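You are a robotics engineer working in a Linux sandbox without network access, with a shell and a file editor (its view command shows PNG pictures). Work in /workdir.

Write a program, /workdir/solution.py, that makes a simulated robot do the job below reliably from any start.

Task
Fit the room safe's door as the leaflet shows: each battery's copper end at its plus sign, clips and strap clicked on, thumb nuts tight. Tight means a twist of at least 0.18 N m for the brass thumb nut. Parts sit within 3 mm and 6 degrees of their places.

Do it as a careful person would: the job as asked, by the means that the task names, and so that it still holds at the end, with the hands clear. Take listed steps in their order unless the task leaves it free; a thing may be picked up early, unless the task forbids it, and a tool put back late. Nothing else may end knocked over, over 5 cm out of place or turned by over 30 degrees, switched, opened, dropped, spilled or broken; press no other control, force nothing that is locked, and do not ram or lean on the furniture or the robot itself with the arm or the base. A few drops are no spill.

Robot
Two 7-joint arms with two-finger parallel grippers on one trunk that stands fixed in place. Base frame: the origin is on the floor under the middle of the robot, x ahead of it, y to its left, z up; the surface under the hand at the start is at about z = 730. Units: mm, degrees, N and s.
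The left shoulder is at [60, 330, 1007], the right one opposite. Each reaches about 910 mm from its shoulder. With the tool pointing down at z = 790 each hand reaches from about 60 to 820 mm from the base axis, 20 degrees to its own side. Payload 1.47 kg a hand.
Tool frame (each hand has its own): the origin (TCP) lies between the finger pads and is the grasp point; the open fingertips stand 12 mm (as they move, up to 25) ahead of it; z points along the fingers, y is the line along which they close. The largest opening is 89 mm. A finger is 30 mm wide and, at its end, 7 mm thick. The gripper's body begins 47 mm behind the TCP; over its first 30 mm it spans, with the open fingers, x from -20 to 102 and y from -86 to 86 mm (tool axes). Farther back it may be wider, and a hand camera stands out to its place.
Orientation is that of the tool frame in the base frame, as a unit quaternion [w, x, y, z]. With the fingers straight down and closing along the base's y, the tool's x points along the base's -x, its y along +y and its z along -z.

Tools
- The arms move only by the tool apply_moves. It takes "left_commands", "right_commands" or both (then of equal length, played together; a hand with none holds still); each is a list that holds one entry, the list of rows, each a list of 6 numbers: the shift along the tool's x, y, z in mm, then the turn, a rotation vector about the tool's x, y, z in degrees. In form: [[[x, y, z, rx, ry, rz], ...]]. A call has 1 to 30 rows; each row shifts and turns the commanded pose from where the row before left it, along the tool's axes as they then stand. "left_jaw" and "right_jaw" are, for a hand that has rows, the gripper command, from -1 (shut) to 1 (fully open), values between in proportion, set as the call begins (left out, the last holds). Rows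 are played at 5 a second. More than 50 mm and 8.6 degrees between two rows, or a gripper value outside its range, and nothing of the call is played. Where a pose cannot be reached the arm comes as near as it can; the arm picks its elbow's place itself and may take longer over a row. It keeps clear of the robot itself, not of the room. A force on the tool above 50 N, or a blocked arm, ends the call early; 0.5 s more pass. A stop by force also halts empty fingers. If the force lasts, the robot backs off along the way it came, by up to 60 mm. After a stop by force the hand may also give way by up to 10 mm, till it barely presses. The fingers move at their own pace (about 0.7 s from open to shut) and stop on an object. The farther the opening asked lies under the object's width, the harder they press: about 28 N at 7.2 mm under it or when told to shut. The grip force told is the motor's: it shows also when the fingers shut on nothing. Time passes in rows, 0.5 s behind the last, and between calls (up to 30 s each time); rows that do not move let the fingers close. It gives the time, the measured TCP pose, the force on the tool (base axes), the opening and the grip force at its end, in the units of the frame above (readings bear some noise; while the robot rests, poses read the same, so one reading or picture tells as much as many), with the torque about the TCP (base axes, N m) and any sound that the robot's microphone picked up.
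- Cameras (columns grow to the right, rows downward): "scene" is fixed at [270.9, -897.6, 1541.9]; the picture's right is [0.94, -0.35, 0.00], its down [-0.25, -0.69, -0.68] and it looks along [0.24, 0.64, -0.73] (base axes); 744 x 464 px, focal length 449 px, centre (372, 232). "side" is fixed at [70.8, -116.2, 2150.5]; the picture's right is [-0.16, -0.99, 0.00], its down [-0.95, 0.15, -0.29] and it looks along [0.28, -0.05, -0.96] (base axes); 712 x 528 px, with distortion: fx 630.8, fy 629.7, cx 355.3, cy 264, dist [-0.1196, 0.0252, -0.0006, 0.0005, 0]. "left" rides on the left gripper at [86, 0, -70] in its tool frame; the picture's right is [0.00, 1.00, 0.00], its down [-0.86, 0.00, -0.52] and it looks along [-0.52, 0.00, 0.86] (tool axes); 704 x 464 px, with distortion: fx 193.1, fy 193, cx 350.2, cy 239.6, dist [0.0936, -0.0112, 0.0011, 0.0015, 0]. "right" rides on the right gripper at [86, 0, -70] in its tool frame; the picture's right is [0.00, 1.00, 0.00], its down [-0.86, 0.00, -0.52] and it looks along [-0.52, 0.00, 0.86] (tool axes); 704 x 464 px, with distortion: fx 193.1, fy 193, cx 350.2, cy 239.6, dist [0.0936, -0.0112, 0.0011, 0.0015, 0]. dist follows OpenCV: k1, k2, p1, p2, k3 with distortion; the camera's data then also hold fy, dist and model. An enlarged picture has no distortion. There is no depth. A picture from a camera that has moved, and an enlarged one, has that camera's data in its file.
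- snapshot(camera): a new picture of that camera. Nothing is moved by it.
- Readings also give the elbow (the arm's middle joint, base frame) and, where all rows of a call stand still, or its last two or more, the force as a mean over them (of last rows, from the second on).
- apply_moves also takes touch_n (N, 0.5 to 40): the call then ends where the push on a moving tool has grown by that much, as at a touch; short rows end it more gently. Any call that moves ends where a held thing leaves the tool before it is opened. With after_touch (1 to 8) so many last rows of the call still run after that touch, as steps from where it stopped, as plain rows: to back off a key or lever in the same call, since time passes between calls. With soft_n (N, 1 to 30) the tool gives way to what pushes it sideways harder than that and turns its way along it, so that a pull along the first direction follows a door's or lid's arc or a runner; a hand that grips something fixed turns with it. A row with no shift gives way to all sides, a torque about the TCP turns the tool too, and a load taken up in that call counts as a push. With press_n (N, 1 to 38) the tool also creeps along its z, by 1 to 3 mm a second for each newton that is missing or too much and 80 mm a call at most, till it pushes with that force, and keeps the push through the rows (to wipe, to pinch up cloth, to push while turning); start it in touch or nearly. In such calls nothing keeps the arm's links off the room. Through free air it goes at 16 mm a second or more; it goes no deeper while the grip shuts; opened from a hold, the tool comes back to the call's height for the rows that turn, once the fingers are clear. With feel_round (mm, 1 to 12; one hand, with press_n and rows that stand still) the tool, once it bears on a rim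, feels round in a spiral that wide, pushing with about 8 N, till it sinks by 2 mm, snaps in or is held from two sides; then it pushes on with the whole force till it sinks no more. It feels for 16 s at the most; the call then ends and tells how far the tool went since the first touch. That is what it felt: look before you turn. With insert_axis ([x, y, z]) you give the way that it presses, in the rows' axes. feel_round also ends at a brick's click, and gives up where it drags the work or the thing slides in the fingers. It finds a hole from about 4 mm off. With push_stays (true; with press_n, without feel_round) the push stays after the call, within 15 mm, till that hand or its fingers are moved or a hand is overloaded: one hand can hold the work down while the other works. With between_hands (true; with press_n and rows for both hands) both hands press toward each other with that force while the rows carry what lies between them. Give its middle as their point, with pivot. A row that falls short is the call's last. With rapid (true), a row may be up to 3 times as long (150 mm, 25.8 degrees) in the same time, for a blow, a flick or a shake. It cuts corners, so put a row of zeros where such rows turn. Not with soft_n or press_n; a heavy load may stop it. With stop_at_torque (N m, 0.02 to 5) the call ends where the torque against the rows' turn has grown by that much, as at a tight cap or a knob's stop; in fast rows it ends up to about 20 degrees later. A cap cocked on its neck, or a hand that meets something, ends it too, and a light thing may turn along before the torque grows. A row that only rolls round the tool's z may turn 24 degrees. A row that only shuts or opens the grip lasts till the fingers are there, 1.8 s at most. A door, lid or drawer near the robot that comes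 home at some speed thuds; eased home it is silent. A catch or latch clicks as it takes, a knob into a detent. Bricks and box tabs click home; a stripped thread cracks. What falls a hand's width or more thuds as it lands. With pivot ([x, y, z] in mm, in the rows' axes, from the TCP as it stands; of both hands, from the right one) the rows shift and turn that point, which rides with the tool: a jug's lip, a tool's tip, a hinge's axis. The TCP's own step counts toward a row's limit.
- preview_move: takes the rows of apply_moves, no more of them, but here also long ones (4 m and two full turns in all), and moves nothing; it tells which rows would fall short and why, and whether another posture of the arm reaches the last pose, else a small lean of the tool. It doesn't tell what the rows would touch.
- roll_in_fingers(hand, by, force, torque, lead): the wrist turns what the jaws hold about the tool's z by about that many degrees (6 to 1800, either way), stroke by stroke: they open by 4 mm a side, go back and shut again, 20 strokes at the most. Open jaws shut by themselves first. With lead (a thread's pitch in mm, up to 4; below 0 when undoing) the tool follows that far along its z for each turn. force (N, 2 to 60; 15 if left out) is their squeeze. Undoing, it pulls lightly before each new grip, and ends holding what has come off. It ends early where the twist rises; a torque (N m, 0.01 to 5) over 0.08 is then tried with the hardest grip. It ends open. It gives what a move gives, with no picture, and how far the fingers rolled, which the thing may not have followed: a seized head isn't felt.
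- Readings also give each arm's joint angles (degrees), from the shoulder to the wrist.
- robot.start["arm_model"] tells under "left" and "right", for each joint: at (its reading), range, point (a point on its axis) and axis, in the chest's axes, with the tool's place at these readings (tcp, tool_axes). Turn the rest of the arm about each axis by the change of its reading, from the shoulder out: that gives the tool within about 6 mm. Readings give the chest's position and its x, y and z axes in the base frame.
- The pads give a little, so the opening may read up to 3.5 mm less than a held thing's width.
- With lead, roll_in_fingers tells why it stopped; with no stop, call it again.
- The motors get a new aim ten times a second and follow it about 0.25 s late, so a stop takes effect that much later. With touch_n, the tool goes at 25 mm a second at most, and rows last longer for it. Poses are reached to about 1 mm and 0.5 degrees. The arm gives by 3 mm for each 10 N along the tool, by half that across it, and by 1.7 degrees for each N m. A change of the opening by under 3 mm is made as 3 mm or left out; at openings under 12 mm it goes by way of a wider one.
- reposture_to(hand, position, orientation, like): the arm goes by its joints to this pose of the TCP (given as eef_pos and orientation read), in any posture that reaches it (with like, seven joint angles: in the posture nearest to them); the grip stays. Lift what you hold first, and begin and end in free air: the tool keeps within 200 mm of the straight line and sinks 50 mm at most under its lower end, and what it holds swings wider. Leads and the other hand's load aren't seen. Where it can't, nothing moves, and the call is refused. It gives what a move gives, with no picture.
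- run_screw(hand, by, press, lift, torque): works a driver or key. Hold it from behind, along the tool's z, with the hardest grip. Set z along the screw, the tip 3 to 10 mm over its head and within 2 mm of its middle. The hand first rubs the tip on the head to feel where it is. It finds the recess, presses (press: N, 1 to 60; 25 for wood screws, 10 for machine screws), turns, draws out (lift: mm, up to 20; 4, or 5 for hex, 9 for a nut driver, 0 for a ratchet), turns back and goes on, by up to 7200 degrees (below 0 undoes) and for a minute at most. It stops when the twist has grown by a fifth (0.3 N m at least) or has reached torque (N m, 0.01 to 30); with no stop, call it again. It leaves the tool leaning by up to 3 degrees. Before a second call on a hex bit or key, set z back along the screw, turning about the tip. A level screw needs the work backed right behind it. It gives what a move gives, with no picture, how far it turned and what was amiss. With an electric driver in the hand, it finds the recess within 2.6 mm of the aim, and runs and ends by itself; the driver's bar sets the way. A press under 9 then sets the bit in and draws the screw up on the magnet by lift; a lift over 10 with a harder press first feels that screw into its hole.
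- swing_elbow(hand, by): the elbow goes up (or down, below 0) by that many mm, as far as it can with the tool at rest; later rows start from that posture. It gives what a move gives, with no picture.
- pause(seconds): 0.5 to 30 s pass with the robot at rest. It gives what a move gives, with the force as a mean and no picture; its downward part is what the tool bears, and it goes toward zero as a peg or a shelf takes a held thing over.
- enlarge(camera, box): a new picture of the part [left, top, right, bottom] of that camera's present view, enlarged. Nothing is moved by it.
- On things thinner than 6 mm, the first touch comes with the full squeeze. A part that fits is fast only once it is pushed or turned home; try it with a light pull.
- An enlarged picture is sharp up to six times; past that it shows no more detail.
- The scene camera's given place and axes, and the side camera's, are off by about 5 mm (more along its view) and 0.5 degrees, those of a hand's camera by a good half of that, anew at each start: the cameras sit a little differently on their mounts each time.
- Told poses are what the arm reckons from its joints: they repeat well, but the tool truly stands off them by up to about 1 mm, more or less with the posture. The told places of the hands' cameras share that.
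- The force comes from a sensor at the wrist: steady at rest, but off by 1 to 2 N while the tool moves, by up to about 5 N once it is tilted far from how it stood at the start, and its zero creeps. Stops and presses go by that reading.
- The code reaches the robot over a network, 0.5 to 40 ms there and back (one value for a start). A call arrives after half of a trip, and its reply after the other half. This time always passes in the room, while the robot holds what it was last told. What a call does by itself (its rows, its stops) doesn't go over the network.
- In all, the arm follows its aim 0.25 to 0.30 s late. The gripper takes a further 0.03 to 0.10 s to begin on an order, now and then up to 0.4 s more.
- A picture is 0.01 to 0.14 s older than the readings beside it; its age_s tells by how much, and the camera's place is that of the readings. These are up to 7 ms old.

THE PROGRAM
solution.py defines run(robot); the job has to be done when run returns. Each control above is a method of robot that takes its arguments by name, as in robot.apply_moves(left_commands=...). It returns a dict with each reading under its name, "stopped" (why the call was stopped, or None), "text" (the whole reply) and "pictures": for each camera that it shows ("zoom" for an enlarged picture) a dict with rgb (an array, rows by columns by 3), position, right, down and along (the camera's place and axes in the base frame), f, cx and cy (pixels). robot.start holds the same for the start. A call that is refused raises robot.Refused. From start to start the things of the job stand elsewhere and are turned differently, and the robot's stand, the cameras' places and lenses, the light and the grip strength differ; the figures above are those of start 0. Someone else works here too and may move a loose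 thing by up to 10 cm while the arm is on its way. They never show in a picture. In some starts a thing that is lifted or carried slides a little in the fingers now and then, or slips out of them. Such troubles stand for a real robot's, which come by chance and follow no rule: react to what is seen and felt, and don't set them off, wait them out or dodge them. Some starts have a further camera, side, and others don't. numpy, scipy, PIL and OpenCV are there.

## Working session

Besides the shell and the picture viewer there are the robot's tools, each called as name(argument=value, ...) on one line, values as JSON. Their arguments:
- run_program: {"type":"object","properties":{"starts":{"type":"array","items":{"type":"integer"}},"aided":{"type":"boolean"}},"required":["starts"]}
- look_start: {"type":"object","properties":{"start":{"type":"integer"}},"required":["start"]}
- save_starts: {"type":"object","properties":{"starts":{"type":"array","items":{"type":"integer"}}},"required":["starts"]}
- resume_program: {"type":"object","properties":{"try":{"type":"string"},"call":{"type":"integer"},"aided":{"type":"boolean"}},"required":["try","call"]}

Start 0 reads:
time: 0.0
left_eef_pos: [427.3, 175.5, 1038.3]
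left_orientation: [-0.001, 0.0, 1.0, -0.001]
left_contact_force: [0.0, 0.0, 0.0]
left_wrist_torque: [0.0, 0.0, 0.0]
left_width: 88.7
left_grip_force: 0.1
left_joint angles: [39.3, -16.1, -14.5, 121.2, -4.0, 74.5, -153.6]
left_elbow: [42.9, 360.8, 1303.1]
right_eef_pos: [440.0, -143.5, 986.9]
right_orientation: [0.0, -0.001, 1.0, -0.001]
right_contact_force: [0.0, 0.0, 0.0]
right_wrist_torque: [0.0, 0.0, 0.0]
right_width: 88.7
right_grip_force: 0.1
right_joint angles: [76.3, -14.1, -46.3, 123.6, -11.1, 66.7, -144.8]
right_elbow: [87.8, -374.0, 1299.9]
chest position: [-0.0, 0.0, 1007.0]
chest axes: [[1.0, 0.0004, 0.0], [-0.0004, 1.0, 0.0], [0.0, 0.0, 1.0]]
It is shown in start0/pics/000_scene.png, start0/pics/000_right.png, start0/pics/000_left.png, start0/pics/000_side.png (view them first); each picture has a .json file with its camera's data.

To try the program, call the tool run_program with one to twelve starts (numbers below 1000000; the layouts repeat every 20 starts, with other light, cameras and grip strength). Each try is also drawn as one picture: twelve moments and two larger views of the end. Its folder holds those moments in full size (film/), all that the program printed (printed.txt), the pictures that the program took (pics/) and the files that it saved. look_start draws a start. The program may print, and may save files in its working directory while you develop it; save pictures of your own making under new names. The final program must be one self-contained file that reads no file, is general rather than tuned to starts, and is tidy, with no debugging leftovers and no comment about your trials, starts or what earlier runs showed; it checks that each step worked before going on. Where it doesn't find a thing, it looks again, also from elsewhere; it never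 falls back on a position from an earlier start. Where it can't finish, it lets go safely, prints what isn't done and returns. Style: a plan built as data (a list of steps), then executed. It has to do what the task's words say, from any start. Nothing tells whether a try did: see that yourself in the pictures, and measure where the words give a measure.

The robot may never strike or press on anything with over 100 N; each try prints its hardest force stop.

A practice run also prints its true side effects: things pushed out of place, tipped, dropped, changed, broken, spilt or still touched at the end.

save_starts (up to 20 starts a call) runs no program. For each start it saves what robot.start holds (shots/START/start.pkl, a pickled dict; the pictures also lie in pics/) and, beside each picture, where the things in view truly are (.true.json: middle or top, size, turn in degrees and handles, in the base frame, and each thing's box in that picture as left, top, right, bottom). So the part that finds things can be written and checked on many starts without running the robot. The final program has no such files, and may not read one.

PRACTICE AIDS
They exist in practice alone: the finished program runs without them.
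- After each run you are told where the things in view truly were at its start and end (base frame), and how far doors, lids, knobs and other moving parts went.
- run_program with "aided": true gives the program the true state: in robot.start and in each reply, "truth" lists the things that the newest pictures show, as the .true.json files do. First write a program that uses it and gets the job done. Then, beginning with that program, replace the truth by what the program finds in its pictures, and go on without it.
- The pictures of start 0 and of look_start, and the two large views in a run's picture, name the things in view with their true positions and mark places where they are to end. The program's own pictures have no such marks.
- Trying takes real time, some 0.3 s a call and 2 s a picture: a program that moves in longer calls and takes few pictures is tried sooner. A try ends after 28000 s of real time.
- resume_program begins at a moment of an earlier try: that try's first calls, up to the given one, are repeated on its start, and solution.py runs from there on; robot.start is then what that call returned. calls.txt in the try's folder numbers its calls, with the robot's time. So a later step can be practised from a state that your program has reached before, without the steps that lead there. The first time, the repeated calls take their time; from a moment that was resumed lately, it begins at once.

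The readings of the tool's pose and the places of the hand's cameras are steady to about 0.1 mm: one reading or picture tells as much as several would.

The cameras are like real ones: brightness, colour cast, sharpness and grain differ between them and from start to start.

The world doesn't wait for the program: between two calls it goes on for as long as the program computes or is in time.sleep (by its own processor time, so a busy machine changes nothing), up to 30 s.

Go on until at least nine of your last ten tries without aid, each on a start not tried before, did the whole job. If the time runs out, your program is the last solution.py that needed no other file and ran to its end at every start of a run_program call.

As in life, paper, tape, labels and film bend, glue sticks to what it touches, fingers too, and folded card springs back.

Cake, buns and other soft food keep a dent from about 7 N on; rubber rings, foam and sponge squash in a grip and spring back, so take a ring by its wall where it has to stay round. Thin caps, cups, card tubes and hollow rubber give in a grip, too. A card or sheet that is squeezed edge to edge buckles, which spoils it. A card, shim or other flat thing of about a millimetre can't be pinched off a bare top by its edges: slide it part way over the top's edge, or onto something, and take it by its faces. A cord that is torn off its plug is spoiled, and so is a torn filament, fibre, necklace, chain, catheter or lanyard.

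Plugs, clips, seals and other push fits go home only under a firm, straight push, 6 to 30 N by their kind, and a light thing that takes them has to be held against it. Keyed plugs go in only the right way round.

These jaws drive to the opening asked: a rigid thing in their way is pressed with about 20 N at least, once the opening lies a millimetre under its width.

```bash
cd /workdir; ls -laR . | head -50; cat start0/pics/*.json; nproc; free -g; python3 -V; pip list 2>/dev/null
```

```text
.:
total 16
drwxr-xr-x  4 agent agent 4096 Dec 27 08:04 .
drwxr-xr-x 22 root  root  4096 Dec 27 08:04 ..
drwxr-xr-x  2 agent agent 4096 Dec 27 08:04 pics
drwxr-xr-x  3 agent agent 4096 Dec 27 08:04 start0

./pics:
total 8
drwxr-xr-x 2 agent agent 4096 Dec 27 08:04 .
drwxr-xr-x 4 agent agent 4096 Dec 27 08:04 ..

./start0:
total 12
drwxr-xr-x 3 agent agent 4096 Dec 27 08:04 .
drwxr-xr-x 4 agent agent 4096 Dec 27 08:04 ..
drwxr-xr-x 2 agent agent 4096 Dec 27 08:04 pics

./start0/pics:
total 1744
drwxr-xr-x 2 agent agent   4096 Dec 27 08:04 .
drwxr-xr-x 3 agent agent   4096 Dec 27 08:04 ..
-rw-r--r-- 1 agent agent    272 Jan  1  1970 000_left.json
-rw-r--r-- 1 agent agent 388540 Jan  1  1970 000_left.png
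-rw-r--r-- 1 agent agent    272 Jan  1  1970 000_right.json
-rw-r--r-- 1 agent agent 385401 Jan  1  1970 000_right.png
-rw-r--r-- 1 agent agent    196 Jan  1  1970 000_scene.json
-rw-r--r-- 1 agent agent 454800 Jan  1  1970 000_scene.png
-rw-r--r-- 1 agent agent    275 Jan  1  1970 000_side.json
-rw-r--r-- 1 agent agent 520420 Jan  1  1970 000_side.png
{"position": [341.7, 174.8, 1107.8], "right": [-0.0014, 1.0, -0.0002], "down": [0.8565, 0.0013, 0.5161], "along": [0.5162, 0.0005, -0.8565], "f": 193.1, "cx": 350.2, "cy": 239.6, "fy": 193.0, "dist": [0.0936, -0.0112, 0.0011, 0.0015, 0], "model": "radial", "age_s": 0.027}{"position": [353.4, -143.5, 1056.5], "right": [-0.0034, 1.0, -0.0003], "down": [0.8558, 0.003, 0.5173], "along": [0.5173, 0.0014, -0.8558], "f": 193.1, "cx": 350.2, "cy": 239.6, "fy": 193.0, "dist": [0.0936, -0.0112, 0.0011, 0.0015, 0], "model": "radial", "age_s": 0.052}{"position": [270.9, -897.6, 1541.9], "right": [0.9381, -0.3463, 0.0], "down": [-0.2533, -0.686, -0.6821], "along": [0.2362, 0.6399, -0.7312], "f": 448.6, "cx": 372.0, "cy": 232.0, "age_s": 0.029}{"position": [70.8, -116.2, 2150.5], "right": [-0.1605, -0.987, 0.0], "down": [-0.9455, 0.1537, -0.2871], "along": [0.2834, -0.0461, -0.9579], "f": 630.8, "cx": 355.3, "cy": 264.0, "fy": 629.7, "dist": [-0.1196, 0.0252, -0.0006, 0.0005, 0], "model": "radial", "age_s": 0.045}2
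               total        used        free      shared  buff/cache   available
Mem:               3           0           3           0           0           3
Swap:              0           0           0
Python 3.13.15
```

View /workdir/start0/pics/000_scene.png

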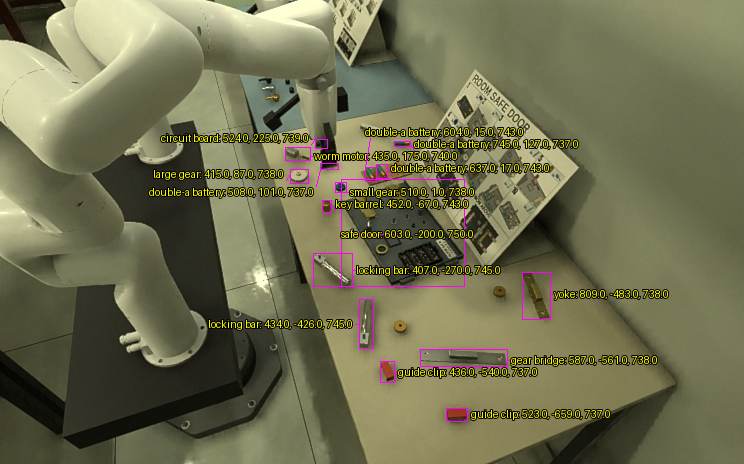

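View /workdir/start0/pics/000_right.png

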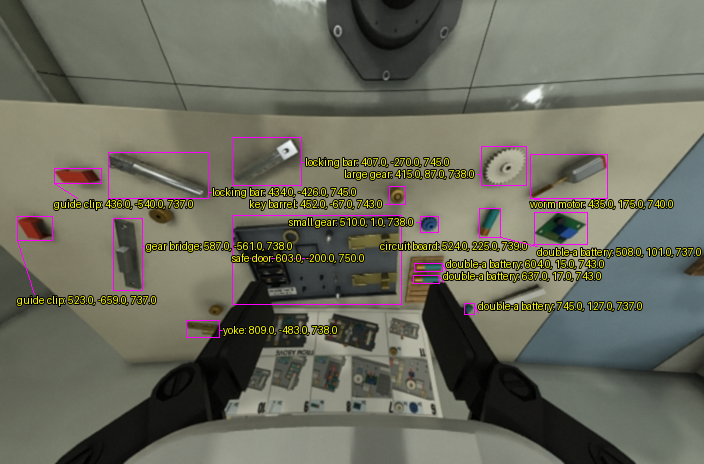

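View /workdir/start0/pics/000_left.png

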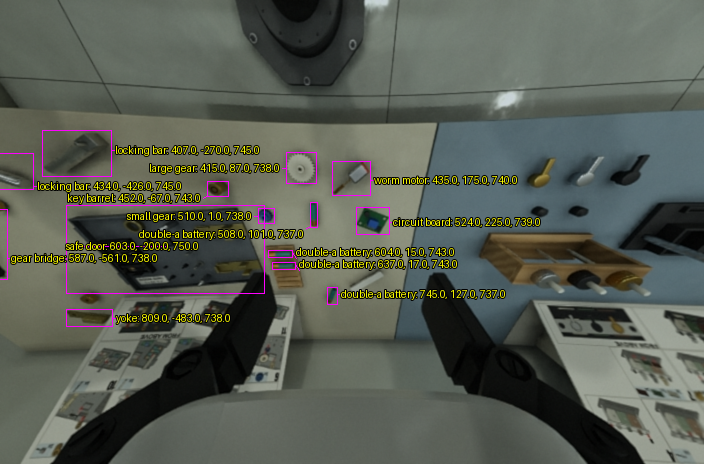

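View /workdir/start0/pics/000_side.png

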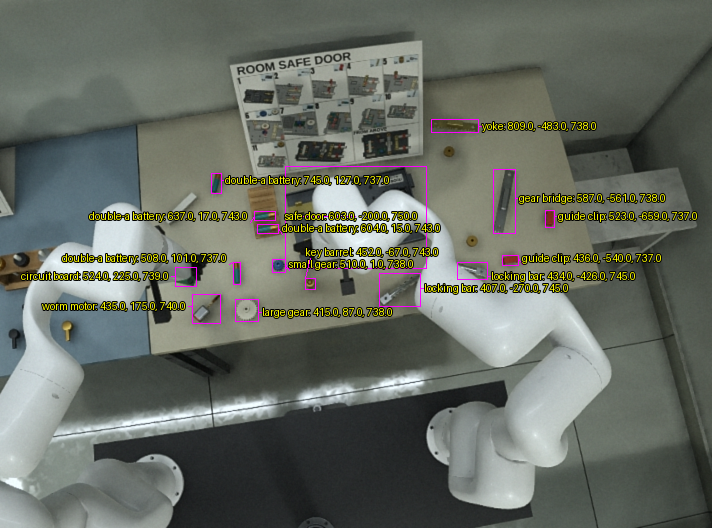

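save_starts(starts=[0,1,2,3,4,5,6,7,8,9,10,11,12,13,14,15,16,17,18,19])

```text
shots/0: start.pkl, pics/000_scene.true.json, pics/000_right.true.json, pics/000_left.true.json, pics/000_side.true.json
shots/1: start.pkl, pics/000_scene.true.json, pics/000_right.true.json, pics/000_left.true.json, pics/000_side.true.json
shots/2: start.pkl, pics/000_scene.true.json, pics/000_right.true.json, pics/000_left.true.json, pics/000_side.true.json
shots/3: start.pkl, pics/000_scene.true.json, pics/000_right.true.json, pics/000_left.true.json, pics/000_side.true.json
shots/4: start.pkl, pics/000_scene.true.json, pics/000_right.true.json, pics/000_left.true.json, pics/000_side.true.json
shots/5: start.pkl, pics/000_scene.true.json, pics/000_right.true.json, pics/000_left.true.json, pics/000_side.true.json
shots/6: start.pkl, pics/000_scene.true.json, pics/000_right.true.json, pics/000_left.true.json, pics/000_side.true.json
shots/7: start.pkl, pics/000_scene.true.json, pics/000_right.true.json, pics/000_left.true.json, pics/000_side.true.json
shots/8: start.pkl, pics/000_scene.true.json, pics/000_right.true.json, pics/000_left.true.json, pics/000_side.true.json
shots/9: start.pkl, pics/000_scene.true.json, pics/000_right.true.json, pics/000_left.true.json, pics/000_side.true.json
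shots/10: start.pkl, pics/000_scene.true.json, pics/000_right.true.json, pics/000_left.true.json, pics/000_side.true.json
shots/11: start.pkl, pics/000_scene.true.json, pics/000_right.true.json, pics/000_left.true.json, pics/000_side.true.json
shots/12: start.pkl, pics/000_scene.true.json, pics/000_right.true.json, pics/000_left.true.json, pics/000_side.true.json
shots/13: start.pkl, pics/000_scene.true.json, pics/000_right.true.json, pics/000_left.true.json, pics/000_side.true.json
shots/14: start.pkl, pics/000_scene.true.json, pics/000_right.true.json, pics/000_left.true.json, pics/000_side.true.json
shots/15: start.pkl, pics/000_scene.true.json, pics/000_right.true.json, pics/000_left.true.json, pics/000_side.true.json
shots/16: start.pkl, pics/000_scene.true.json, pics/000_right.true.json, pics/000_left.true.json, pics/000_side.true.json
shots/17: start.pkl, pics/000_scene.true.json, pics/000_right.true.json, pics/000_left.true.json, pics/000_side.true.json
shots/18: start.pkl, pics/000_scene.true.json, pics/000_right.true.json, pics/000_left.true.json, pics/000_side.true.json
shots/19: start.pkl, pics/000_scene.true.json, pics/000_right.true.json, pics/000_left.true.json, pics/000_side.true.json
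```

```bash
cd /workdir; ls shots shots/0 shots/0/*; python3 -c "
import numpy, scipy, cv2, PIL; print(numpy.__version__, scipy.__version__, cv2.__version__, PIL.__version__)"; python3 -c "import matplotlib"; which gcc g++ cc; python3 -c "import torch"; python3 -c "import sklearn"; python3 -c "import skimage"; df -h .
```

```text
shots/0/start.pkl

shots:
0
1
10
11
12
13
14
15
16
17
18
19
2
3
4
5
6
7
8
9

shots/0:
pics
start.pkl

shots/0/pics:
000_left.json
000_left.png
000_left.true.json
000_right.json
000_right.png
000_right.true.json
000_scene.json
000_scene.png
000_scene.true.json
000_side.json
000_side.png
000_side.true.json
2.3.5 1.16.1 4.12.0 12.3.0
Filesystem      Size  Used Avail Use% Mounted on
/dev/vda        252G  1.5G   80G   2% /Traceback (most recent call last):
  File "<string>", line 1, in <module>
    import matplotlib
ModuleNotFoundError: No module named 'matplotlib'
which: no gcc in (/usr/local/sbin:/usr/local/bin:/usr/sbin:/usr/bin:/sbin:/bin)
which: no g++ in (/usr/local/sbin:/usr/local/bin:/usr/sbin:/usr/bin:/sbin:/bin)
which: no cc in (/usr/local/sbin:/usr/local/bin:/usr/sbin:/usr/bin:/sbin:/bin)
Traceback (most recent call last):
  File "<string>", line 1, in <module>
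    import torch
ModuleNotFoundError: No module named 'torch'
Traceback (most recent call last):
  File "<string>", line 1, in <module>
    import sklearn
ModuleNotFoundError: No module named 'sklearn'
Traceback (most recent call last):
  File "<string>", line 1, in <module>
    import skimage
ModuleNotFoundError: No module named 'skimage'
```

```bash
cd /workdir; python3 -c "
import pickle,json
s=pickle.load(open('shots/0/start.pkl','rb'))
for k,v in s.items():
    if k=='pictures':
        for c,p in v.items(): print(c,{a:(b.shape if a=='rgb' else b) for a,b in p.items()})
    else: print(k,v)
for c in ['scene','right','left','side']:
    print(c); 
    t=json.load(open(f'shots/0/pics/000_{c}.true.json'))
    for x in (t if isinstance(t,list) else t.items()): print('  ',x)
"
```

```text
stopped None
text time: 0.0
left_eef_pos: [427.3, 175.5, 1038.3]
left_orientation: [-0.001, 0.0, 1.0, -0.001]
left_contact_force: [0.0, 0.0, 0.0]
left_wrist_torque: [0.0, 0.0, 0.0]
left_width: 88.7
left_grip_force: 0.1
left_joint angles: [39.3, -16.1, -14.5, 121.2, -4.0, 74.5, -153.6]
left_elbow: [42.9, 360.8, 1303.1]
right_eef_pos: [440.0, -143.5, 986.9]
right_orientation: [0.0, -0.001, 1.0, -0.001]
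right_contact_force: [0.0, 0.0, 0.0]
right_wrist_torque: [0.0, 0.0, 0.0]
right_width: 88.7
right_grip_force: 0.1
right_joint angles: [76.3, -14.1, -46.3, 123.6, -11.1, 66.7, -144.8]
right_elbow: [87.8, -374.0, 1299.9]
chest position: [-0.0, 0.0, 1007.0]
chest axes: [[1.0, 0.0004, 0.0], [-0.0004, 1.0, 0.0], [0.0, 0.0, 1.0]]
time 0.0
left_eef_pos [427.3, 175.5, 1038.3]
left_orientation [-0.001, 0.0, 1.0, -0.001]
left_contact_force [0.0, 0.0, 0.0]
left_wrist_torque [0.0, 0.0, 0.0]
left_width 88.7
left_grip_force 0.1
left_joint angles [39.3, -16.1, -14.5, 121.2, -4.0, 74.5, -153.6]
left_elbow [42.9, 360.8, 1303.1]
right_eef_pos [440.0, -143.5, 986.9]
right_orientation [0.0, -0.001, 1.0, -0.001]
right_contact_force [0.0, 0.0, 0.0]
right_wrist_torque [0.0, 0.0, 0.0]
right_width 88.7
right_grip_force 0.1
right_joint angles [76.3, -14.1, -46.3, 123.6, -11.1, 66.7, -144.8]
right_elbow [87.8, -374.0, 1299.9]
chest position [-0.0, 0.0, 1007.0]
chest axes [[1.0, 0.0004, 0.0], [-0.0004, 1.0, 0.0], [0.0, 0.0, 1.0]]
scene {'position': array([ 270.9, -897.6, 1541.9]), 'right': array([ 0.9381, -0.3463,  0.    ]), 'down': array([-0.2533, -0.686 , -0.6821]), 'along': array([ 0.2362,  0.6399, -0.7312]), 'f': 448.6, 'cx': 372.0, 'cy': 232.0, 'age_s': 0.029, 'rgb': (464, 744, 3)}
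right {'position': array([ 353.4, -143.5, 1056.5]), 'right': array([-3.4e-03,  1.0e+00, -3.0e-04]), 'down': array([0.8558, 0.003 , 0.5173]), 'along': array([ 0.5173,  0.0014, -0.8558]), 'f': 193.1, 'cx': 350.2, 'cy': 239.6, 'fy': 193.0, 'dist': array([ 0.0936, -0.0112,  0.0011,  0.0015,  0.    ]), 'model': 'radial', 'age_s': 0.052, 'rgb': (464, 704, 3)}
left {'position': array([ 341.7,  174.8, 1107.8]), 'right': array([-1.4e-03,  1.0e+00, -2.0e-04]), 'down': array([0.8565, 0.0013, 0.5161]), 'along': array([ 5.162e-01,  5.000e-04, -8.565e-01]), 'f': 193.1, 'cx': 350.2, 'cy': 239.6, 'fy': 193.0, 'dist': array([ 0.0936, -0.0112,  0.0011,  0.0015,  0.    ]), 'model': 'radial', 'age_s': 0.027, 'rgb': (464, 704, 3)}
side {'position': array([  70.8, -116.2, 2150.5]), 'right': array([-0.1605, -0.987 ,  0.    ]), 'down': array([-0.9455,  0.1537, -0.2871]), 'along': array([ 0.2834, -0.0461, -0.9579]), 'f': 630.8, 'cx': 355.3, 'cy': 264.0, 'fy': 629.7, 'dist': array([-0.1196,  0.0252, -0.0006,  0.0005,  0.    ]), 'model': 'radial', 'age_s': 0.045, 'rgb': (528, 712, 3)}
arm_model {'left': {'at': [39.32, -16.08, -14.51, 121.18, -4.01, 74.5, -153.56], 'range': [[-175.0, 175.0], [-116.0, 118.0], [-175.0, 175.0], [-3.0, 181.0], [-175.0, 175.0], [-95.0, 178.0], [-175.0, 175.0]], 'point': [[60.0, 330.0, 0.0], [60.0, 330.0, 0.0], [-2.8, 381.4, 281.5], [43.3, 360.6, 295.6], [359.8, 209.4, 278.3], [359.8, 209.4, 278.3], [427.7, 175.4, 181.2]], 'axis': [[0.0, 0.0, -1.0], [0.6337, 0.7736, 0.0], [0.2142, -0.1755, -0.9609], [0.4272, 0.9015, -0.0694], [-0.8624, 0.4293, 0.2681], [0.4451, 0.8955, -0.002], [0.0017, 0.0014, 1.0]], 'slides': [False, False, False, False, False, False, False], 'tcp': [427.4, 175.2, 31.4], 'tool_axes': [[-1.0, -0.0001, 0.0017], [-0.0001, 1.0, -0.0014], [-0.0017, -0.0014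, -1.0]]}, 'right': {'at': [76.32, -14.12, -46.32, 123.63, -11.14, 66.68, -144.76], 'range': [[-175.0, 175.0], [-116.0, 118.0], [-175.0, 175.0], [-3.0, 181.0], [-175.0, 175.0], [-95.0, 178.0], [-175.0, 175.0]], 'point': [[60.0, -330.0, 0.0], [60.0, -330.0, 0.0], [43.1, -399.4, 284.1], [88.3, -374.3, 293.0], [378.0, -187.2, 226.9], [378.0, -187.2, 226.9], [440.0, -143.3, 129.8]], 'axis': [[0.0, 0.0, 1.0], [-0.9716, 0.2365, 0.0], [-0.0577, -0.237, 0.9698], [-0.5052, 0.8448, 0.1764], [0.7489, 0.5307, -0.3968], [-0.5785, 0.8157, -0.0009], [-0.0004, -0.0013, -1.0]], 'slides': [False, False, False, False, False, False, False], 'tcp': [439.9, -143.5, -20.0], 'tool_axes': [[-1.0, -0.0019, 0.0004], [-0.0019, 1.0, -0.0013], [-0.0004, -0.0013, -1.0]]}}
scene
   ('time_s', 0.0)
   ('things', [{'name': 'safe door', 'centre': [603.0, -200.0, 750.0], 'size': [311.0, 190.0, 41.0], 'yaw': 95.0, 'tilt': 0, 'foot_top_z': [730.0, 771.0], 'box': [341, 179, 464, 286]}, {'name': 'locking bar', 'centre': [407.0, -270.0, 745.0], 'size': [108.0, 18.0, 31.0], 'yaw': -63.0, 'tilt': 0, 'foot_top_z': [730.0, 761.0], 'box': [313, 253, 352, 286]}, {'name': 'locking bar', 'centre': [434.0, -426.0, 745.0], 'size': [108.0, 18.0, 31.0], 'yaw': 65.0, 'tilt': 0, 'foot_top_z': [730.0, 761.0], 'box': [359, 299, 373, 348]}, {'name': 'yoke', 'centre': [809.0, -483.0, 738.0], 'size': [22.0, 120.0, 17.0], 'yaw': -15.0, 'tilt': 0, 'foot_top_z': [730.0, 747.0], 'box': [522, 272, 550, 319]}, {'name': 'large gear', 'centre': [415.0, 87.0, 738.0], 'size': [46.0, 43.0, 17.0], 'yaw': -26.0, 'tilt': 0, 'foot_top_z': [730.0, 747.0], 'box': [290, 169, 308, 183]}, {'name': 'small gear', 'centre': [510.0, 1.0, 738.0], 'size': [24.0, 22.0, 17.0], 'yaw': 5.0, 'tilt': 0, 'foot_top_z': [730.0, 747.0], 'box': [335, 182, 346, 192]},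 {'name': 'worm motor', 'centre': [435.0, 175.0, 740.0], 'size': [78.0, 24.0, 20.0], 'yaw': -50.0, 'tilt': 0, 'foot_top_z': [730.0, 750.0], 'box': [285, 147, 310, 160]}, {'name': 'circuit board', 'centre': [524.0, 225.0, 739.0], 'size': [58.0, 44.0, 18.0], 'yaw': 68.0, 'tilt': 0, 'foot_top_z': [730.0, 748.0], 'box': [315, 139, 327, 148]}, {'name': 'key barrel', 'centre': [452.0, -67.0, 743.0], 'size': [22.0, 22.0, 26.0], 'yaw': 34.0, 'tilt': 0, 'foot_top_z': [730.0, 756.0], 'box': [322, 200, 331, 212]}, {'name': 'double-a battery', 'centre': [604.0, 15.0, 743.0], 'size': [50.0, 14.0, 14.0], 'yaw': -87.0, 'tilt': 7, 'foot_top_z': [735.0, 751.0], 'box': [365, 167, 376, 181]}, {'name': 'double-a battery', 'centre': [637.0, 17.0, 743.0], 'size': [50.0, 14.0, 14.0], 'yaw': -87.0, 'tilt': 7, 'foot_top_z': [735.0, 751.0], 'box': [376, 164, 387, 178]}, {'name': 'double-a battery', 'centre': [508.0, 101.0, 737.0], 'size': [50.0, 14.0, 14.0], 'yaw': -3.0, 'tilt': 0, 'foot_top_z': [730.0, 744.0], 'box': [320, 163, 338, 169]}, {'name': 'double-a battery', 'centre': [745.0, 127.0, 737.0], 'size': [50.0, 14.0, 14.0], 'yaw': -19.0, 'tilt': 0, 'foot_top_z': [730.0, 744.0], 'box': [394, 141, 410, 146]}, {'name': 'gear bridge', 'centre': [587.0, -561.0, 738.0], 'size': [24.0, 168.0, 17.0], 'yaw': 67.0, 'tilt': 0, 'foot_top_z': [730.0, 747.0], 'box': [420, 349, 507, 366]}, {'name': 'guide clip', 'centre': [436.0, -540.0, 737.0], 'size': [16.0, 34.0, 15.0], 'yaw': 1.0, 'tilt': 0, 'foot_top_z': [730.0, 745.0], 'box': [380, 361, 394, 382]}, {'name': 'guide clip', 'centre': [523.0, -659.0, 737.0], 'size': [16.0, 34.0, 15.0], 'yaw': -106.0, 'tilt': 0, 'foot_top_z': [730.0, 745.0], 'box': [446, 408, 467, 421]}])
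right
   ('time_s', 0.0)
   ('things', [{'name': 'safe door', 'centre': [603.0, -200.0, 750.0], 'size': [311.0, 190.0, 41.0], 'yaw': 95.0, 'tilt': 0, 'foot_top_z': [730.0, 771.0], 'box': [232, 215, 401, 304]}, {'name': 'locking bar', 'centre': [407.0, -270.0, 745.0], 'size': [108.0, 18.0, 31.0], 'yaw': -63.0, 'tilt': 0, 'foot_top_z': [730.0, 761.0], 'box': [232, 137, 301, 185]}, {'name': 'locking bar', 'centre': [434.0, -426.0, 745.0], 'size': [108.0, 18.0, 31.0], 'yaw': 65.0, 'tilt': 0, 'foot_top_z': [730.0, 761.0], 'box': [108, 152, 208, 198]}, {'name': 'yoke', 'centre': [809.0, -483.0, 738.0], 'size': [22.0, 120.0, 17.0], 'yaw': -15.0, 'tilt': 0, 'foot_top_z': [730.0, 747.0], 'box': [186, 320, 219, 337]}, {'name': 'large gear', 'centre': [415.0, 87.0, 738.0], 'size': [46.0, 43.0, 17.0], 'yaw': -26.0, 'tilt': 0, 'foot_top_z': [730.0, 747.0], 'box': [481, 146, 526, 185]}, {'name': 'small gear', 'centre': [510.0, 1.0, 738.0], 'size': [24.0, 22.0, 17.0], 'yaw': 5.0, 'tilt': 0, 'foot_top_z': [730.0, 747.0], 'box': [420, 216, 438, 232]}, {'name': 'worm motor', 'centre': [435.0, 175.0, 740.0], 'size': [78.0, 24.0, 20.0], 'yaw': -50.0, 'tilt': 0, 'foot_top_z': [730.0, 750.0], 'box': [530, 154, 607, 198]}, {'name': 'circuit board', 'centre': [524.0, 225.0, 739.0], 'size': [58.0, 44.0, 18.0], 'yaw': 68.0, 'tilt': 0, 'foot_top_z': [730.0, 748.0], 'box': [534, 212, 587, 244]}, {'name': 'key barrel', 'centre': [452.0, -67.0, 743.0], 'size': [22.0, 22.0, 26.0], 'yaw': 34.0, 'tilt': 0, 'foot_top_z': [730.0, 756.0], 'box': [389, 186, 405, 204]}, {'name': 'double-a battery', 'centre': [604.0, 15.0, 743.0], 'size': [50.0, 14.0, 14.0], 'yaw': -87.0, 'tilt': 7, 'foot_top_z': [735.0, 751.0], 'box': [414, 263, 442, 271]}, {'name': 'double-a battery', 'centre': [637.0, 17.0, 743.0], 'size':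 [50.0, 14.0, 14.0], 'yaw': -87.0, 'tilt': 7, 'foot_top_z': [735.0, 751.0], 'box': [413, 275, 439, 283]}, {'name': 'double-a battery', 'centre': [508.0, 101.0, 737.0], 'size': [50.0, 14.0, 14.0], 'yaw': -3.0, 'tilt': 0, 'foot_top_z': [730.0, 744.0], 'box': [479, 208, 500, 237]}, {'name': 'double-a battery', 'centre': [745.0, 127.0, 737.0], 'size': [50.0, 14.0, 14.0], 'yaw': -19.0, 'tilt': 0, 'foot_top_z': [730.0, 744.0], 'box': [464, 303, 474, 314]}, {'name': 'gear bridge', 'centre': [587.0, -561.0, 738.0], 'size': [24.0, 168.0, 17.0], 'yaw': 67.0, 'tilt': 0, 'foot_top_z': [730.0, 747.0], 'box': [113, 218, 142, 290]}, {'name': 'guide clip', 'centre': [436.0, -540.0, 737.0], 'size': [16.0, 34.0, 15.0], 'yaw': 1.0, 'tilt': 0, 'foot_top_z': [730.0, 745.0], 'box': [54, 168, 101, 183]}, {'name': 'guide clip', 'centre': [523.0, -659.0, 737.0], 'size': [16.0, 34.0, 15.0], 'yaw': -106.0, 'tilt': 0, 'foot_top_z': [730.0, 745.0], 'box': [17, 216, 52, 240]}])
left
   ('time_s', 0.0)
   ('things', [{'name': 'safe door', 'centre': [603.0, -200.0, 750.0], 'size': [311.0, 190.0, 41.0], 'yaw': 95.0, 'tilt': 0, 'foot_top_z': [730.0, 771.0], 'box': [66, 205, 264, 293]}, {'name': 'locking bar', 'centre': [407.0, -270.0, 745.0], 'size': [108.0, 18.0, 31.0], 'yaw': -63.0, 'tilt': 0, 'foot_top_z': [730.0, 761.0], 'box': [42, 130, 111, 176]}, {'name': 'locking bar', 'centre': [434.0, -426.0, 745.0], 'size': [108.0, 18.0, 31.0], 'yaw': 65.0, 'tilt': 0, 'foot_top_z': [730.0, 761.0], 'box': [-44, 153, 33, 189]}, {'name': 'yoke', 'centre': [809.0, -483.0, 738.0], 'size': [22.0, 120.0, 17.0], 'yaw': -15.0, 'tilt': 0, 'foot_top_z': [730.0, 747.0], 'box': [66, 309, 112, 326]}, {'name': 'large gear', 'centre': [415.0, 87.0, 738.0], 'size': [46.0, 43.0, 17.0], 'yaw': -26.0, 'tilt': 0, 'foot_top_z': [730.0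, 747.0], 'box': [286, 152, 316, 183]}, {'name': 'small gear', 'centre': [510.0, 1.0, 738.0], 'size': [24.0, 22.0, 17.0], 'yaw': 5.0, 'tilt': 0, 'foot_top_z': [730.0, 747.0], 'box': [258, 208, 274, 223]}, {'name': 'worm motor', 'centre': [435.0, 175.0, 740.0], 'size': [78.0, 24.0, 20.0], 'yaw': -50.0, 'tilt': 0, 'foot_top_z': [730.0, 750.0], 'box': [332, 161, 370, 195]}, {'name': 'circuit board', 'centre': [524.0, 225.0, 739.0], 'size': [58.0, 44.0, 18.0], 'yaw': 68.0, 'tilt': 0, 'foot_top_z': [730.0, 748.0], 'box': [356, 207, 389, 234]}, {'name': 'key barrel', 'centre': [452.0, -67.0, 743.0], 'size': [22.0, 22.0, 26.0], 'yaw': 34.0, 'tilt': 0, 'foot_top_z': [730.0, 756.0], 'box': [207, 181, 228, 196]}, {'name': 'double-a battery', 'centre': [604.0, 15.0, 743.0], 'size': [50.0, 14.0, 14.0], 'yaw': -87.0, 'tilt': 7, 'foot_top_z': [735.0, 751.0], 'box': [268, 250, 292, 257]}, {'name': 'double-a battery', 'centre': [637.0, 17.0, 743.0], 'size': [50.0, 14.0, 14.0], 'yaw': -87.0, 'tilt': 7, 'foot_top_z': [735.0, 751.0], 'box': [272, 262, 295, 269]}, {'name': 'double-a battery', 'centre': [508.0, 101.0, 737.0], 'size': [50.0, 14.0, 14.0], 'yaw': -3.0, 'tilt': 0, 'foot_top_z': [730.0, 744.0], 'box': [310, 202, 317, 227]}, {'name': 'double-a battery', 'centre': [745.0, 127.0, 737.0], 'size': [50.0, 14.0, 14.0], 'yaw': -19.0, 'tilt': 0, 'foot_top_z': [730.0, 744.0], 'box': [327, 287, 337, 304]}, {'name': 'gear bridge', 'centre': [587.0, -561.0, 738.0], 'size': [24.0, 168.0, 17.0], 'yaw': 67.0, 'tilt': 0, 'foot_top_z': [730.0, 747.0], 'box': [-44, 209, 7, 279]}, {'name': 'guide clip', 'centre': [436.0, -540.0, 737.0], 'size': [16.0, 34.0, 15.0], 'yaw': 1.0, 'tilt': 0, 'foot_top_z': [730.0, 745.0]}, {'name': 'guide clip', 'centre': [523.0, -659.0, 737.0], 'size': [16.0, 34.0, 15.0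], 'yaw': -106.0, 'tilt': 0, 'foot_top_z': [730.0, 745.0]}])
side
   ('time_s', 0.0)
   ('things', [{'name': 'safe door', 'centre': [603.0, -200.0, 750.0], 'size': [311.0, 190.0, 41.0], 'yaw': 95.0, 'tilt': 0, 'foot_top_z': [730.0, 771.0], 'box': [285, 166, 426, 268]}, {'name': 'locking bar', 'centre': [407.0, -270.0, 745.0], 'size': [108.0, 18.0, 31.0], 'yaw': -63.0, 'tilt': 0, 'foot_top_z': [730.0, 761.0], 'box': [379, 273, 420, 306]}, {'name': 'locking bar', 'centre': [434.0, -426.0, 745.0], 'size': [108.0, 18.0, 31.0], 'yaw': 65.0, 'tilt': 0, 'foot_top_z': [730.0, 761.0], 'box': [457, 262, 487, 279]}, {'name': 'yoke', 'centre': [809.0, -483.0, 738.0], 'size': [22.0, 120.0, 17.0], 'yaw': -15.0, 'tilt': 0, 'foot_top_z': [730.0, 747.0], 'box': [431, 119, 478, 132]}, {'name': 'large gear', 'centre': [415.0, 87.0, 738.0], 'size': [46.0, 43.0, 17.0], 'yaw': -26.0, 'tilt': 0, 'foot_top_z': [730.0, 747.0], 'box': [235, 299, 258, 321]}, {'name': 'small gear', 'centre': [510.0, 1.0, 738.0], 'size': [24.0, 22.0, 17.0], 'yaw': 5.0, 'tilt': 0, 'foot_top_z': [730.0, 747.0], 'box': [272, 259, 285, 272]}, {'name': 'worm motor', 'centre': [435.0, 175.0, 740.0], 'size': [78.0, 24.0, 20.0], 'yaw': -50.0, 'tilt': 0, 'foot_top_z': [730.0, 750.0], 'box': [192, 294, 220, 323]}, {'name': 'circuit board', 'centre': [524.0, 225.0, 739.0], 'size': [58.0, 44.0, 18.0], 'yaw': 68.0, 'tilt': 0, 'foot_top_z': [730.0, 748.0], 'box': [175, 267, 196, 286]}, {'name': 'key barrel', 'centre': [452.0, -67.0, 743.0], 'size': [22.0, 22.0, 26.0], 'yaw': 34.0, 'tilt': 0, 'foot_top_z': [730.0, 756.0], 'box': [305, 278, 315, 289]}, {'name': 'double-a battery', 'centre': [604.0, 15.0, 743.0], 'size': [50.0, 14.0, 14.0], 'yaw': -87.0, 'tilt': 7, 'foot_top_z': [735.0, 751.0], 'box': [257, 224, 278, 233]}, {'name':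 'double-a battery', 'centre': [637.0, 17.0, 743.0], 'size': [50.0, 14.0, 14.0], 'yaw': -87.0, 'tilt': 7, 'foot_top_z': [735.0, 751.0], 'box': [254, 211, 275, 220]}, {'name': 'double-a battery', 'centre': [508.0, 101.0, 737.0], 'size': [50.0, 14.0, 14.0], 'yaw': -3.0, 'tilt': 0, 'foot_top_z': [730.0, 744.0], 'box': [233, 262, 240, 284]}, {'name': 'double-a battery', 'centre': [745.0, 127.0, 737.0], 'size': [50.0, 14.0, 14.0], 'yaw': -19.0, 'tilt': 0, 'foot_top_z': [730.0, 744.0], 'box': [211, 173, 221, 193]}, {'name': 'gear bridge', 'centre': [587.0, -561.0, 738.0], 'size': [24.0, 168.0, 17.0], 'yaw': 67.0, 'tilt': 0, 'foot_top_z': [730.0, 747.0], 'box': [493, 169, 515, 233]}, {'name': 'guide clip', 'centre': [436.0, -540.0, 737.0], 'size': [16.0, 34.0, 15.0], 'yaw': 1.0, 'tilt': 0, 'foot_top_z': [730.0, 745.0], 'box': [502, 255, 518, 265]}, {'name': 'guide clip', 'centre': [523.0, -659.0, 737.0], 'size': [16.0, 34.0, 15.0], 'yaw': -106.0, 'tilt': 0, 'foot_top_z': [730.0, 745.0], 'box': [545, 210, 554, 227]}])
```

```bash
cd /workdir; mkdir -p tmp; python3 -c "
import pickle,json,numpy as np,cv2
for g in range(4):
    ims=[]
    for i in range(g*5,g*5+5):
        s=pickle.load(open(f'shots/{i}/start.pkl','rb'))
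        print(i,list(s['pictures']),s['left_eef_pos'],s['right_eef_pos'],s['chest position'],s['pictures']['scene']['position'],s['pictures']['right']['f'],s['pictures']['right']['rgb'].shape, s['pictures']['right'].get('dist'))
ims=[]
for i in range(20):
    s=pickle.load(open(f'shots/{i}/start.pkl','rb'))
    im=s['pictures']['side']['rgb'] if 'side' in s['pictures'] else np.zeros((528,712,3),np.uint8)
    ims.append(cv2.resize(im,(712,528))[:400,:,::-1].copy())
    cv2.putText(ims[-1],str(i),(5,25),0,1,(0,255,255),2)
for g in range(3):
    sub=ims[g*6:g*6+6]
    cv2.imwrite(f'tmp/side{g}.png',np.vstack([np.hstack(sub[r*2:r*2+2]) for r in range(3)]))
"
```

```text
0 ['scene', 'right', 'left', 'side'] [427.3, 175.5, 1038.3] [440.0, -143.5, 986.9] [-0.0, 0.0, 1007.0] [ 270.9 -897.6 1541.9] 193.1 (464, 704, 3) [ 0.0936 -0.0112  0.0011  0.0015  0.    ]
1 ['scene', 'right', 'left', 'side'] [436.5, 242.8, 1051.6] [435.1, -157.2, 1036.4] [0.2, -0.1, 1007.0] [ 172.3 -849.9 1627.6] 193.1 (464, 704, 3) [ 0.0936 -0.0112  0.0011  0.0015  0.    ]
2 ['scene', 'right', 'left', 'side'] [437.9, 149.7, 986.4] [425.1, -183.4, 1071.0] [-0.1, 0.1, 1007.1] [   1.7 -930.5 1433.6] 193.1 (464, 704, 3) [ 0.0936 -0.0112  0.0011  0.0015  0.    ]
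3 ['scene', 'right', 'left', 'side'] [460.0, 50.0, 1021.6] [400.3, -233.3, 1075.7] [0.1, -0.1, 1007.1] [   84.6 -1042.6  1526.4] 193.1 (464, 704, 3) [ 0.0936 -0.0112  0.0011  0.0015  0.    ]
4 ['scene', 'right', 'left', 'side'] [432.6, 164.9, 1010.9] [432.2, -164.1, 1059.6] [-0.1, -0.1, 1007.0] [ 216.5 -985.4 1429.8] 193.1 (464, 704, 3) [ 0.0936 -0.0112  0.0011  0.0015  0.    ]
5 ['scene', 'right', 'left', 'side'] [448.4, 114.7, 1005.9] [287.8, -659.4, 1021.6] [-0.0, -0.0, 1006.9] [ 608.3  725.3 1770. ] 193.1 (464, 704, 3) [ 0.0936 -0.0112  0.0011  0.0015  0.    ]
6 ['scene', 'right', 'left', 'side'] [451.1, 101.0, 996.9] [583.4, -321.6, 984.2] [0.1, 0.1, 1006.9] [ 491.4 -953.3 1418.6] 193.1 (464, 704, 3) [ 0.0936 -0.0112  0.0011  0.0015  0.    ]
7 ['scene', 'right', 'left', 'side'] [388.5, 51.4, 1054.5] [252.0, -681.6, 1058.8] [0.1, -0.2, 1006.9] [  595.3 -1075.9  1528.7] 193.1 (464, 704, 3) [ 0.0936 -0.0112  0.0011  0.0015  0.    ]
8 ['scene', 'right', 'left', 'side'] [451.4, 103.1, 991.9] [390.7, -248.1, 1075.7] [-0.1, 0.1, 1007.0] [   46.9 -1037.1  1527.5] 193.1 (464, 704, 3) [ 0.0936 -0.0112  0.0011  0.0015  0.    ]
9 ['scene', 'right', 'left', 'side'] [420.2, 194.0, 1062.2] [452.4, -98.3, 1000.3] [0.0, -0.1, 1006.9] [  68.5 -976.8 1401.5] 193.1 (464, 704, 3) [ 0.0936 -0.0112  0.0011  0.0015  0.    ]
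10 ['scene', 'right', 'left', 'side'] [383.1, 81.9, 1062.8] [541.9, -297.2, 1017.5] [-0.3, -0.0, 1007.2] [ 619.3  408.  1602. ] 193.1 (464, 704, 3) [ 0.0936 -0.0112  0.0011  0.0015  0.    ]
11 ['scene', 'right', 'left', 'side'] [390.4, 32.3, 1075.4] [217.4, -698.0, 1075.6] [-0.0, -0.0, 1007.0] [ 124.8  179.3 1700.7] 193.1 (464, 704, 3) [ 0.0936 -0.0112  0.0011  0.0015  0.    ]
12 ['scene', 'right', 'left', 'side'] [568.6, 169.4, 964.8] [434.0, -161.1, 1014.4] [0.0, -0.0, 1007.1] [ -99.1 -969.4 1400.1] 193.1 (464, 704, 3) [ 0.0936 -0.0112  0.0011  0.0015  0.    ]
13 ['scene', 'right', 'left', 'side'] [434.3, 159.9, 1008.7] [461.9, -211.2, 994.3] [0.1, 0.0, 1007.0] [ 709.7 -894.3 1549. ] 193.1 (464, 704, 3) [ 0.0936 -0.0112  0.0011  0.0015  0.    ]
14 ['scene', 'right', 'left', 'side'] [506.4, 79.3, 988.1] [476.4, -392.7, 1041.2] [-0.1, -0.1, 1007.0] [ -43.   243.3 1634.1] 193.1 (464, 704, 3) [ 0.0936 -0.0112  0.0011  0.0015  0.    ]
15 ['scene', 'right', 'left', 'side'] [518.7, 197.8, 985.2] [403.1, -227.5, 1049.6] [0.3, 0.0, 1007.2] [  211.9 -1048.5  1496. ] 193.1 (464, 704, 3) [ 0.0936 -0.0112  0.0011  0.0015  0.    ]
16 ['scene', 'right', 'left', 'side'] [387.8, 53.7, 1052.1] [494.9, -360.1, 974.1] [0.0, -0.1, 1007.0] [  18.2 -969.  1491.9] 193.1 (464, 704, 3) [ 0.0936 -0.0112  0.0011  0.0015  0.    ]
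17 ['scene', 'right', 'left', 'side'] [372.5, 120.0, 1067.9] [468.1, -238.5, 1004.8] [0.1, -0.0, 1007.0] [ 243.7 -894.2 1584.6] 193.1 (464, 704, 3) [ 0.0936 -0.0112  0.0011  0.0015  0.    ]
18 ['scene', 'right', 'left', 'side'] [459.3, 272.0, 1016.3] [438.9, -146.1, 1046.5] [-0.0, -0.0, 1007.1] [ -37.4  303.7 1689.4] 193.1 (464, 704, 3) [ 0.0936 -0.0112  0.0011  0.0015  0.    ]
19 ['scene', 'right', 'left', 'side'] [463.1, -5.5, 1066.6] [305.7, -244.7, 964.7] [-0.2, 0.1, 1007.0] [  -49.3 -1113.2  1388.6] 193.1 (464, 704, 3) [ 0.0936 -0.0112  0.0011  0.0015  0.    ]
```

View /workdir/tmp/side0.png

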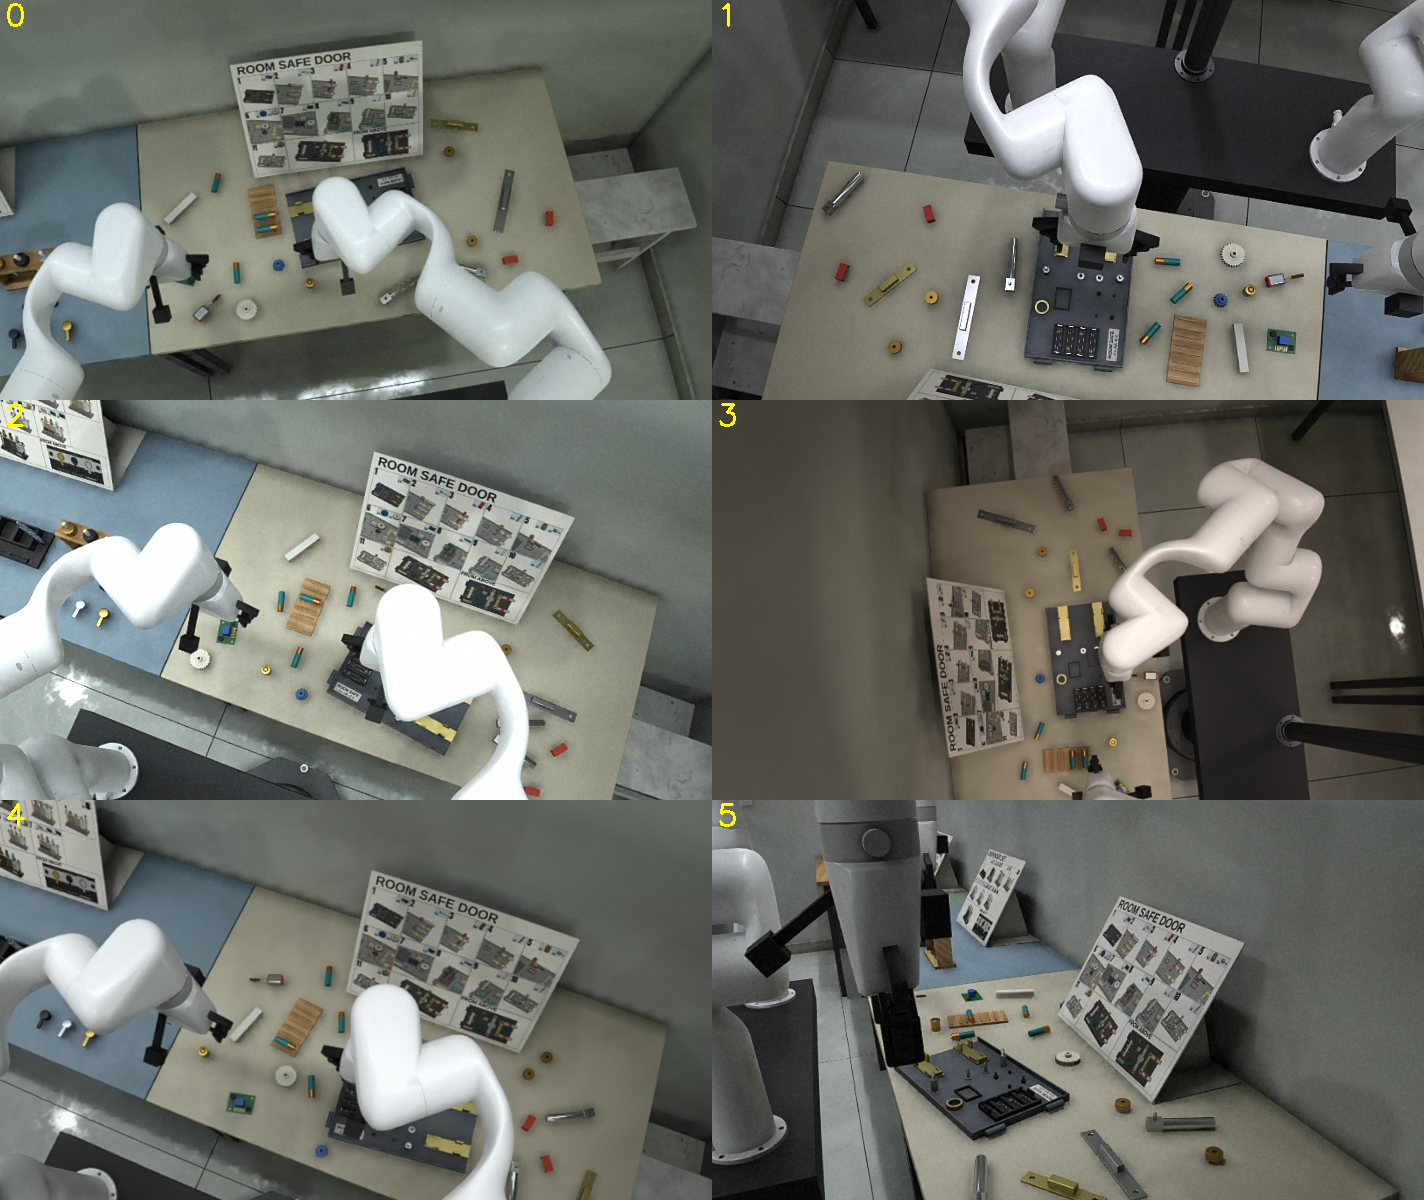

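```bash
cd /workdir; cat > lib0.py <<'EOF'
import numpy as np, cv2, pickle, json, time
from scipy.spatial.transform import Rotation as Rot

def quat_R(q):
    return Rot.from_quat([q[1], q[2], q[3], q[0]]).as_matrix()
def R_quat(R):
    x,y,z,w=Rot.from_matrix(R).as_quat(); return [w,x,y,z]
def down(yaw, pitch=0.0):
    """fingers down; yaw 0 = closing along base y, camera towards the robot"""
    return Rot.from_euler('z', yaw, degrees=True).as_matrix() @ np.diag([-1.,1,-1]) @ Rot.from_euler('y', pitch, degrees=True).as_matrix()

class X:
    def __init__(s, robot):
        s.r=robot; s.last=dict(robot.start); s.n=0
    def upd(s, r):
        s.last.update(r); return r
    def pose(s,h):
        return np.array(s.last[h+'_eef_pos'],float), quat_R(s.last[h+'_orientation'])
    def rows(s,h,p,R,step=45.,turn=8.):
        p0,R0=s.pose(h)
        rv=Rot.from_matrix(R0.T@R).as_rotvec(degrees=True)
        n=int(max(1,np.ceil(np.linalg.norm(p-p0)/step),np.ceil(np.linalg.norm(rv)/turn)))
        rows=[];Rc=R0
        for i in range(n):
            rows.append([*(Rc.T@(p-p0)/n),*(rv/n)])
            Rc=Rc@Rot.from_rotvec(rv/n,degrees=True).as_matrix()
        return [[float(v) for v in r] for r in rows]
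    def go(s,h,p,R=None,jaw=None,step=45.,**kw):
        p=np.array(p,float)
        if R is None: R=s.pose(h)[1]
        rows=s.rows(h,p,R,step)
        while rows:
            a={h+'_commands':[rows[:30]]}
            if jaw is not None: a[h+'_jaw']=jaw
            r=s.upd(s.r.apply_moves(**a,**kw)); rows=rows[30:]
            if r['stopped']: print('stopped',r['stopped']); break
        return r
    def save(s,name,pic):
        cv2.imwrite(name+'.png',pic['rgb'][:,:,::-1]); pickle.dump(pic,open(name+'.pkl','wb'))
    def zoom(s,cam,box,name):
        r=s.r.enlarge(camera=cam,box=[int(b) for b in box]); s.save(name,r['pictures']['zoom']); return r
    def snap(s,cam,name):
        r=s.r.snapshot(camera=cam); s.save(name,r['pictures'][cam]); return r
EOF
cat lib0.py > solution.py; cat >> solution.py <<'EOF'
def run(robot):
    x=X(robot)
    print(json.dumps(robot.start.get('truth'),indent=0)[:6000].replace('\n',' '))
    t=time.time()
    r=x.zoom('side',[225,35,430,180],'side_leaf'); print(r['text']); print({k:v for k,v in r['pictures']['zoom'].items() if k!='rgb'}, r['pictures']['zoom']['rgb'].shape, time.time()-t)
    t=time.time()
    r=x.go('right',[600,-170,1020],down(0,-35)); print(r['text'], list(r['pictures']), time.time()-t)
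    x.snap('right','r1')
    r=x.go('right',[600,-200,900],down(0,15)); print(r['text'], list(r['pictures']))
    x.snap('right','r2')
EOF
```

```text
(no output)
```

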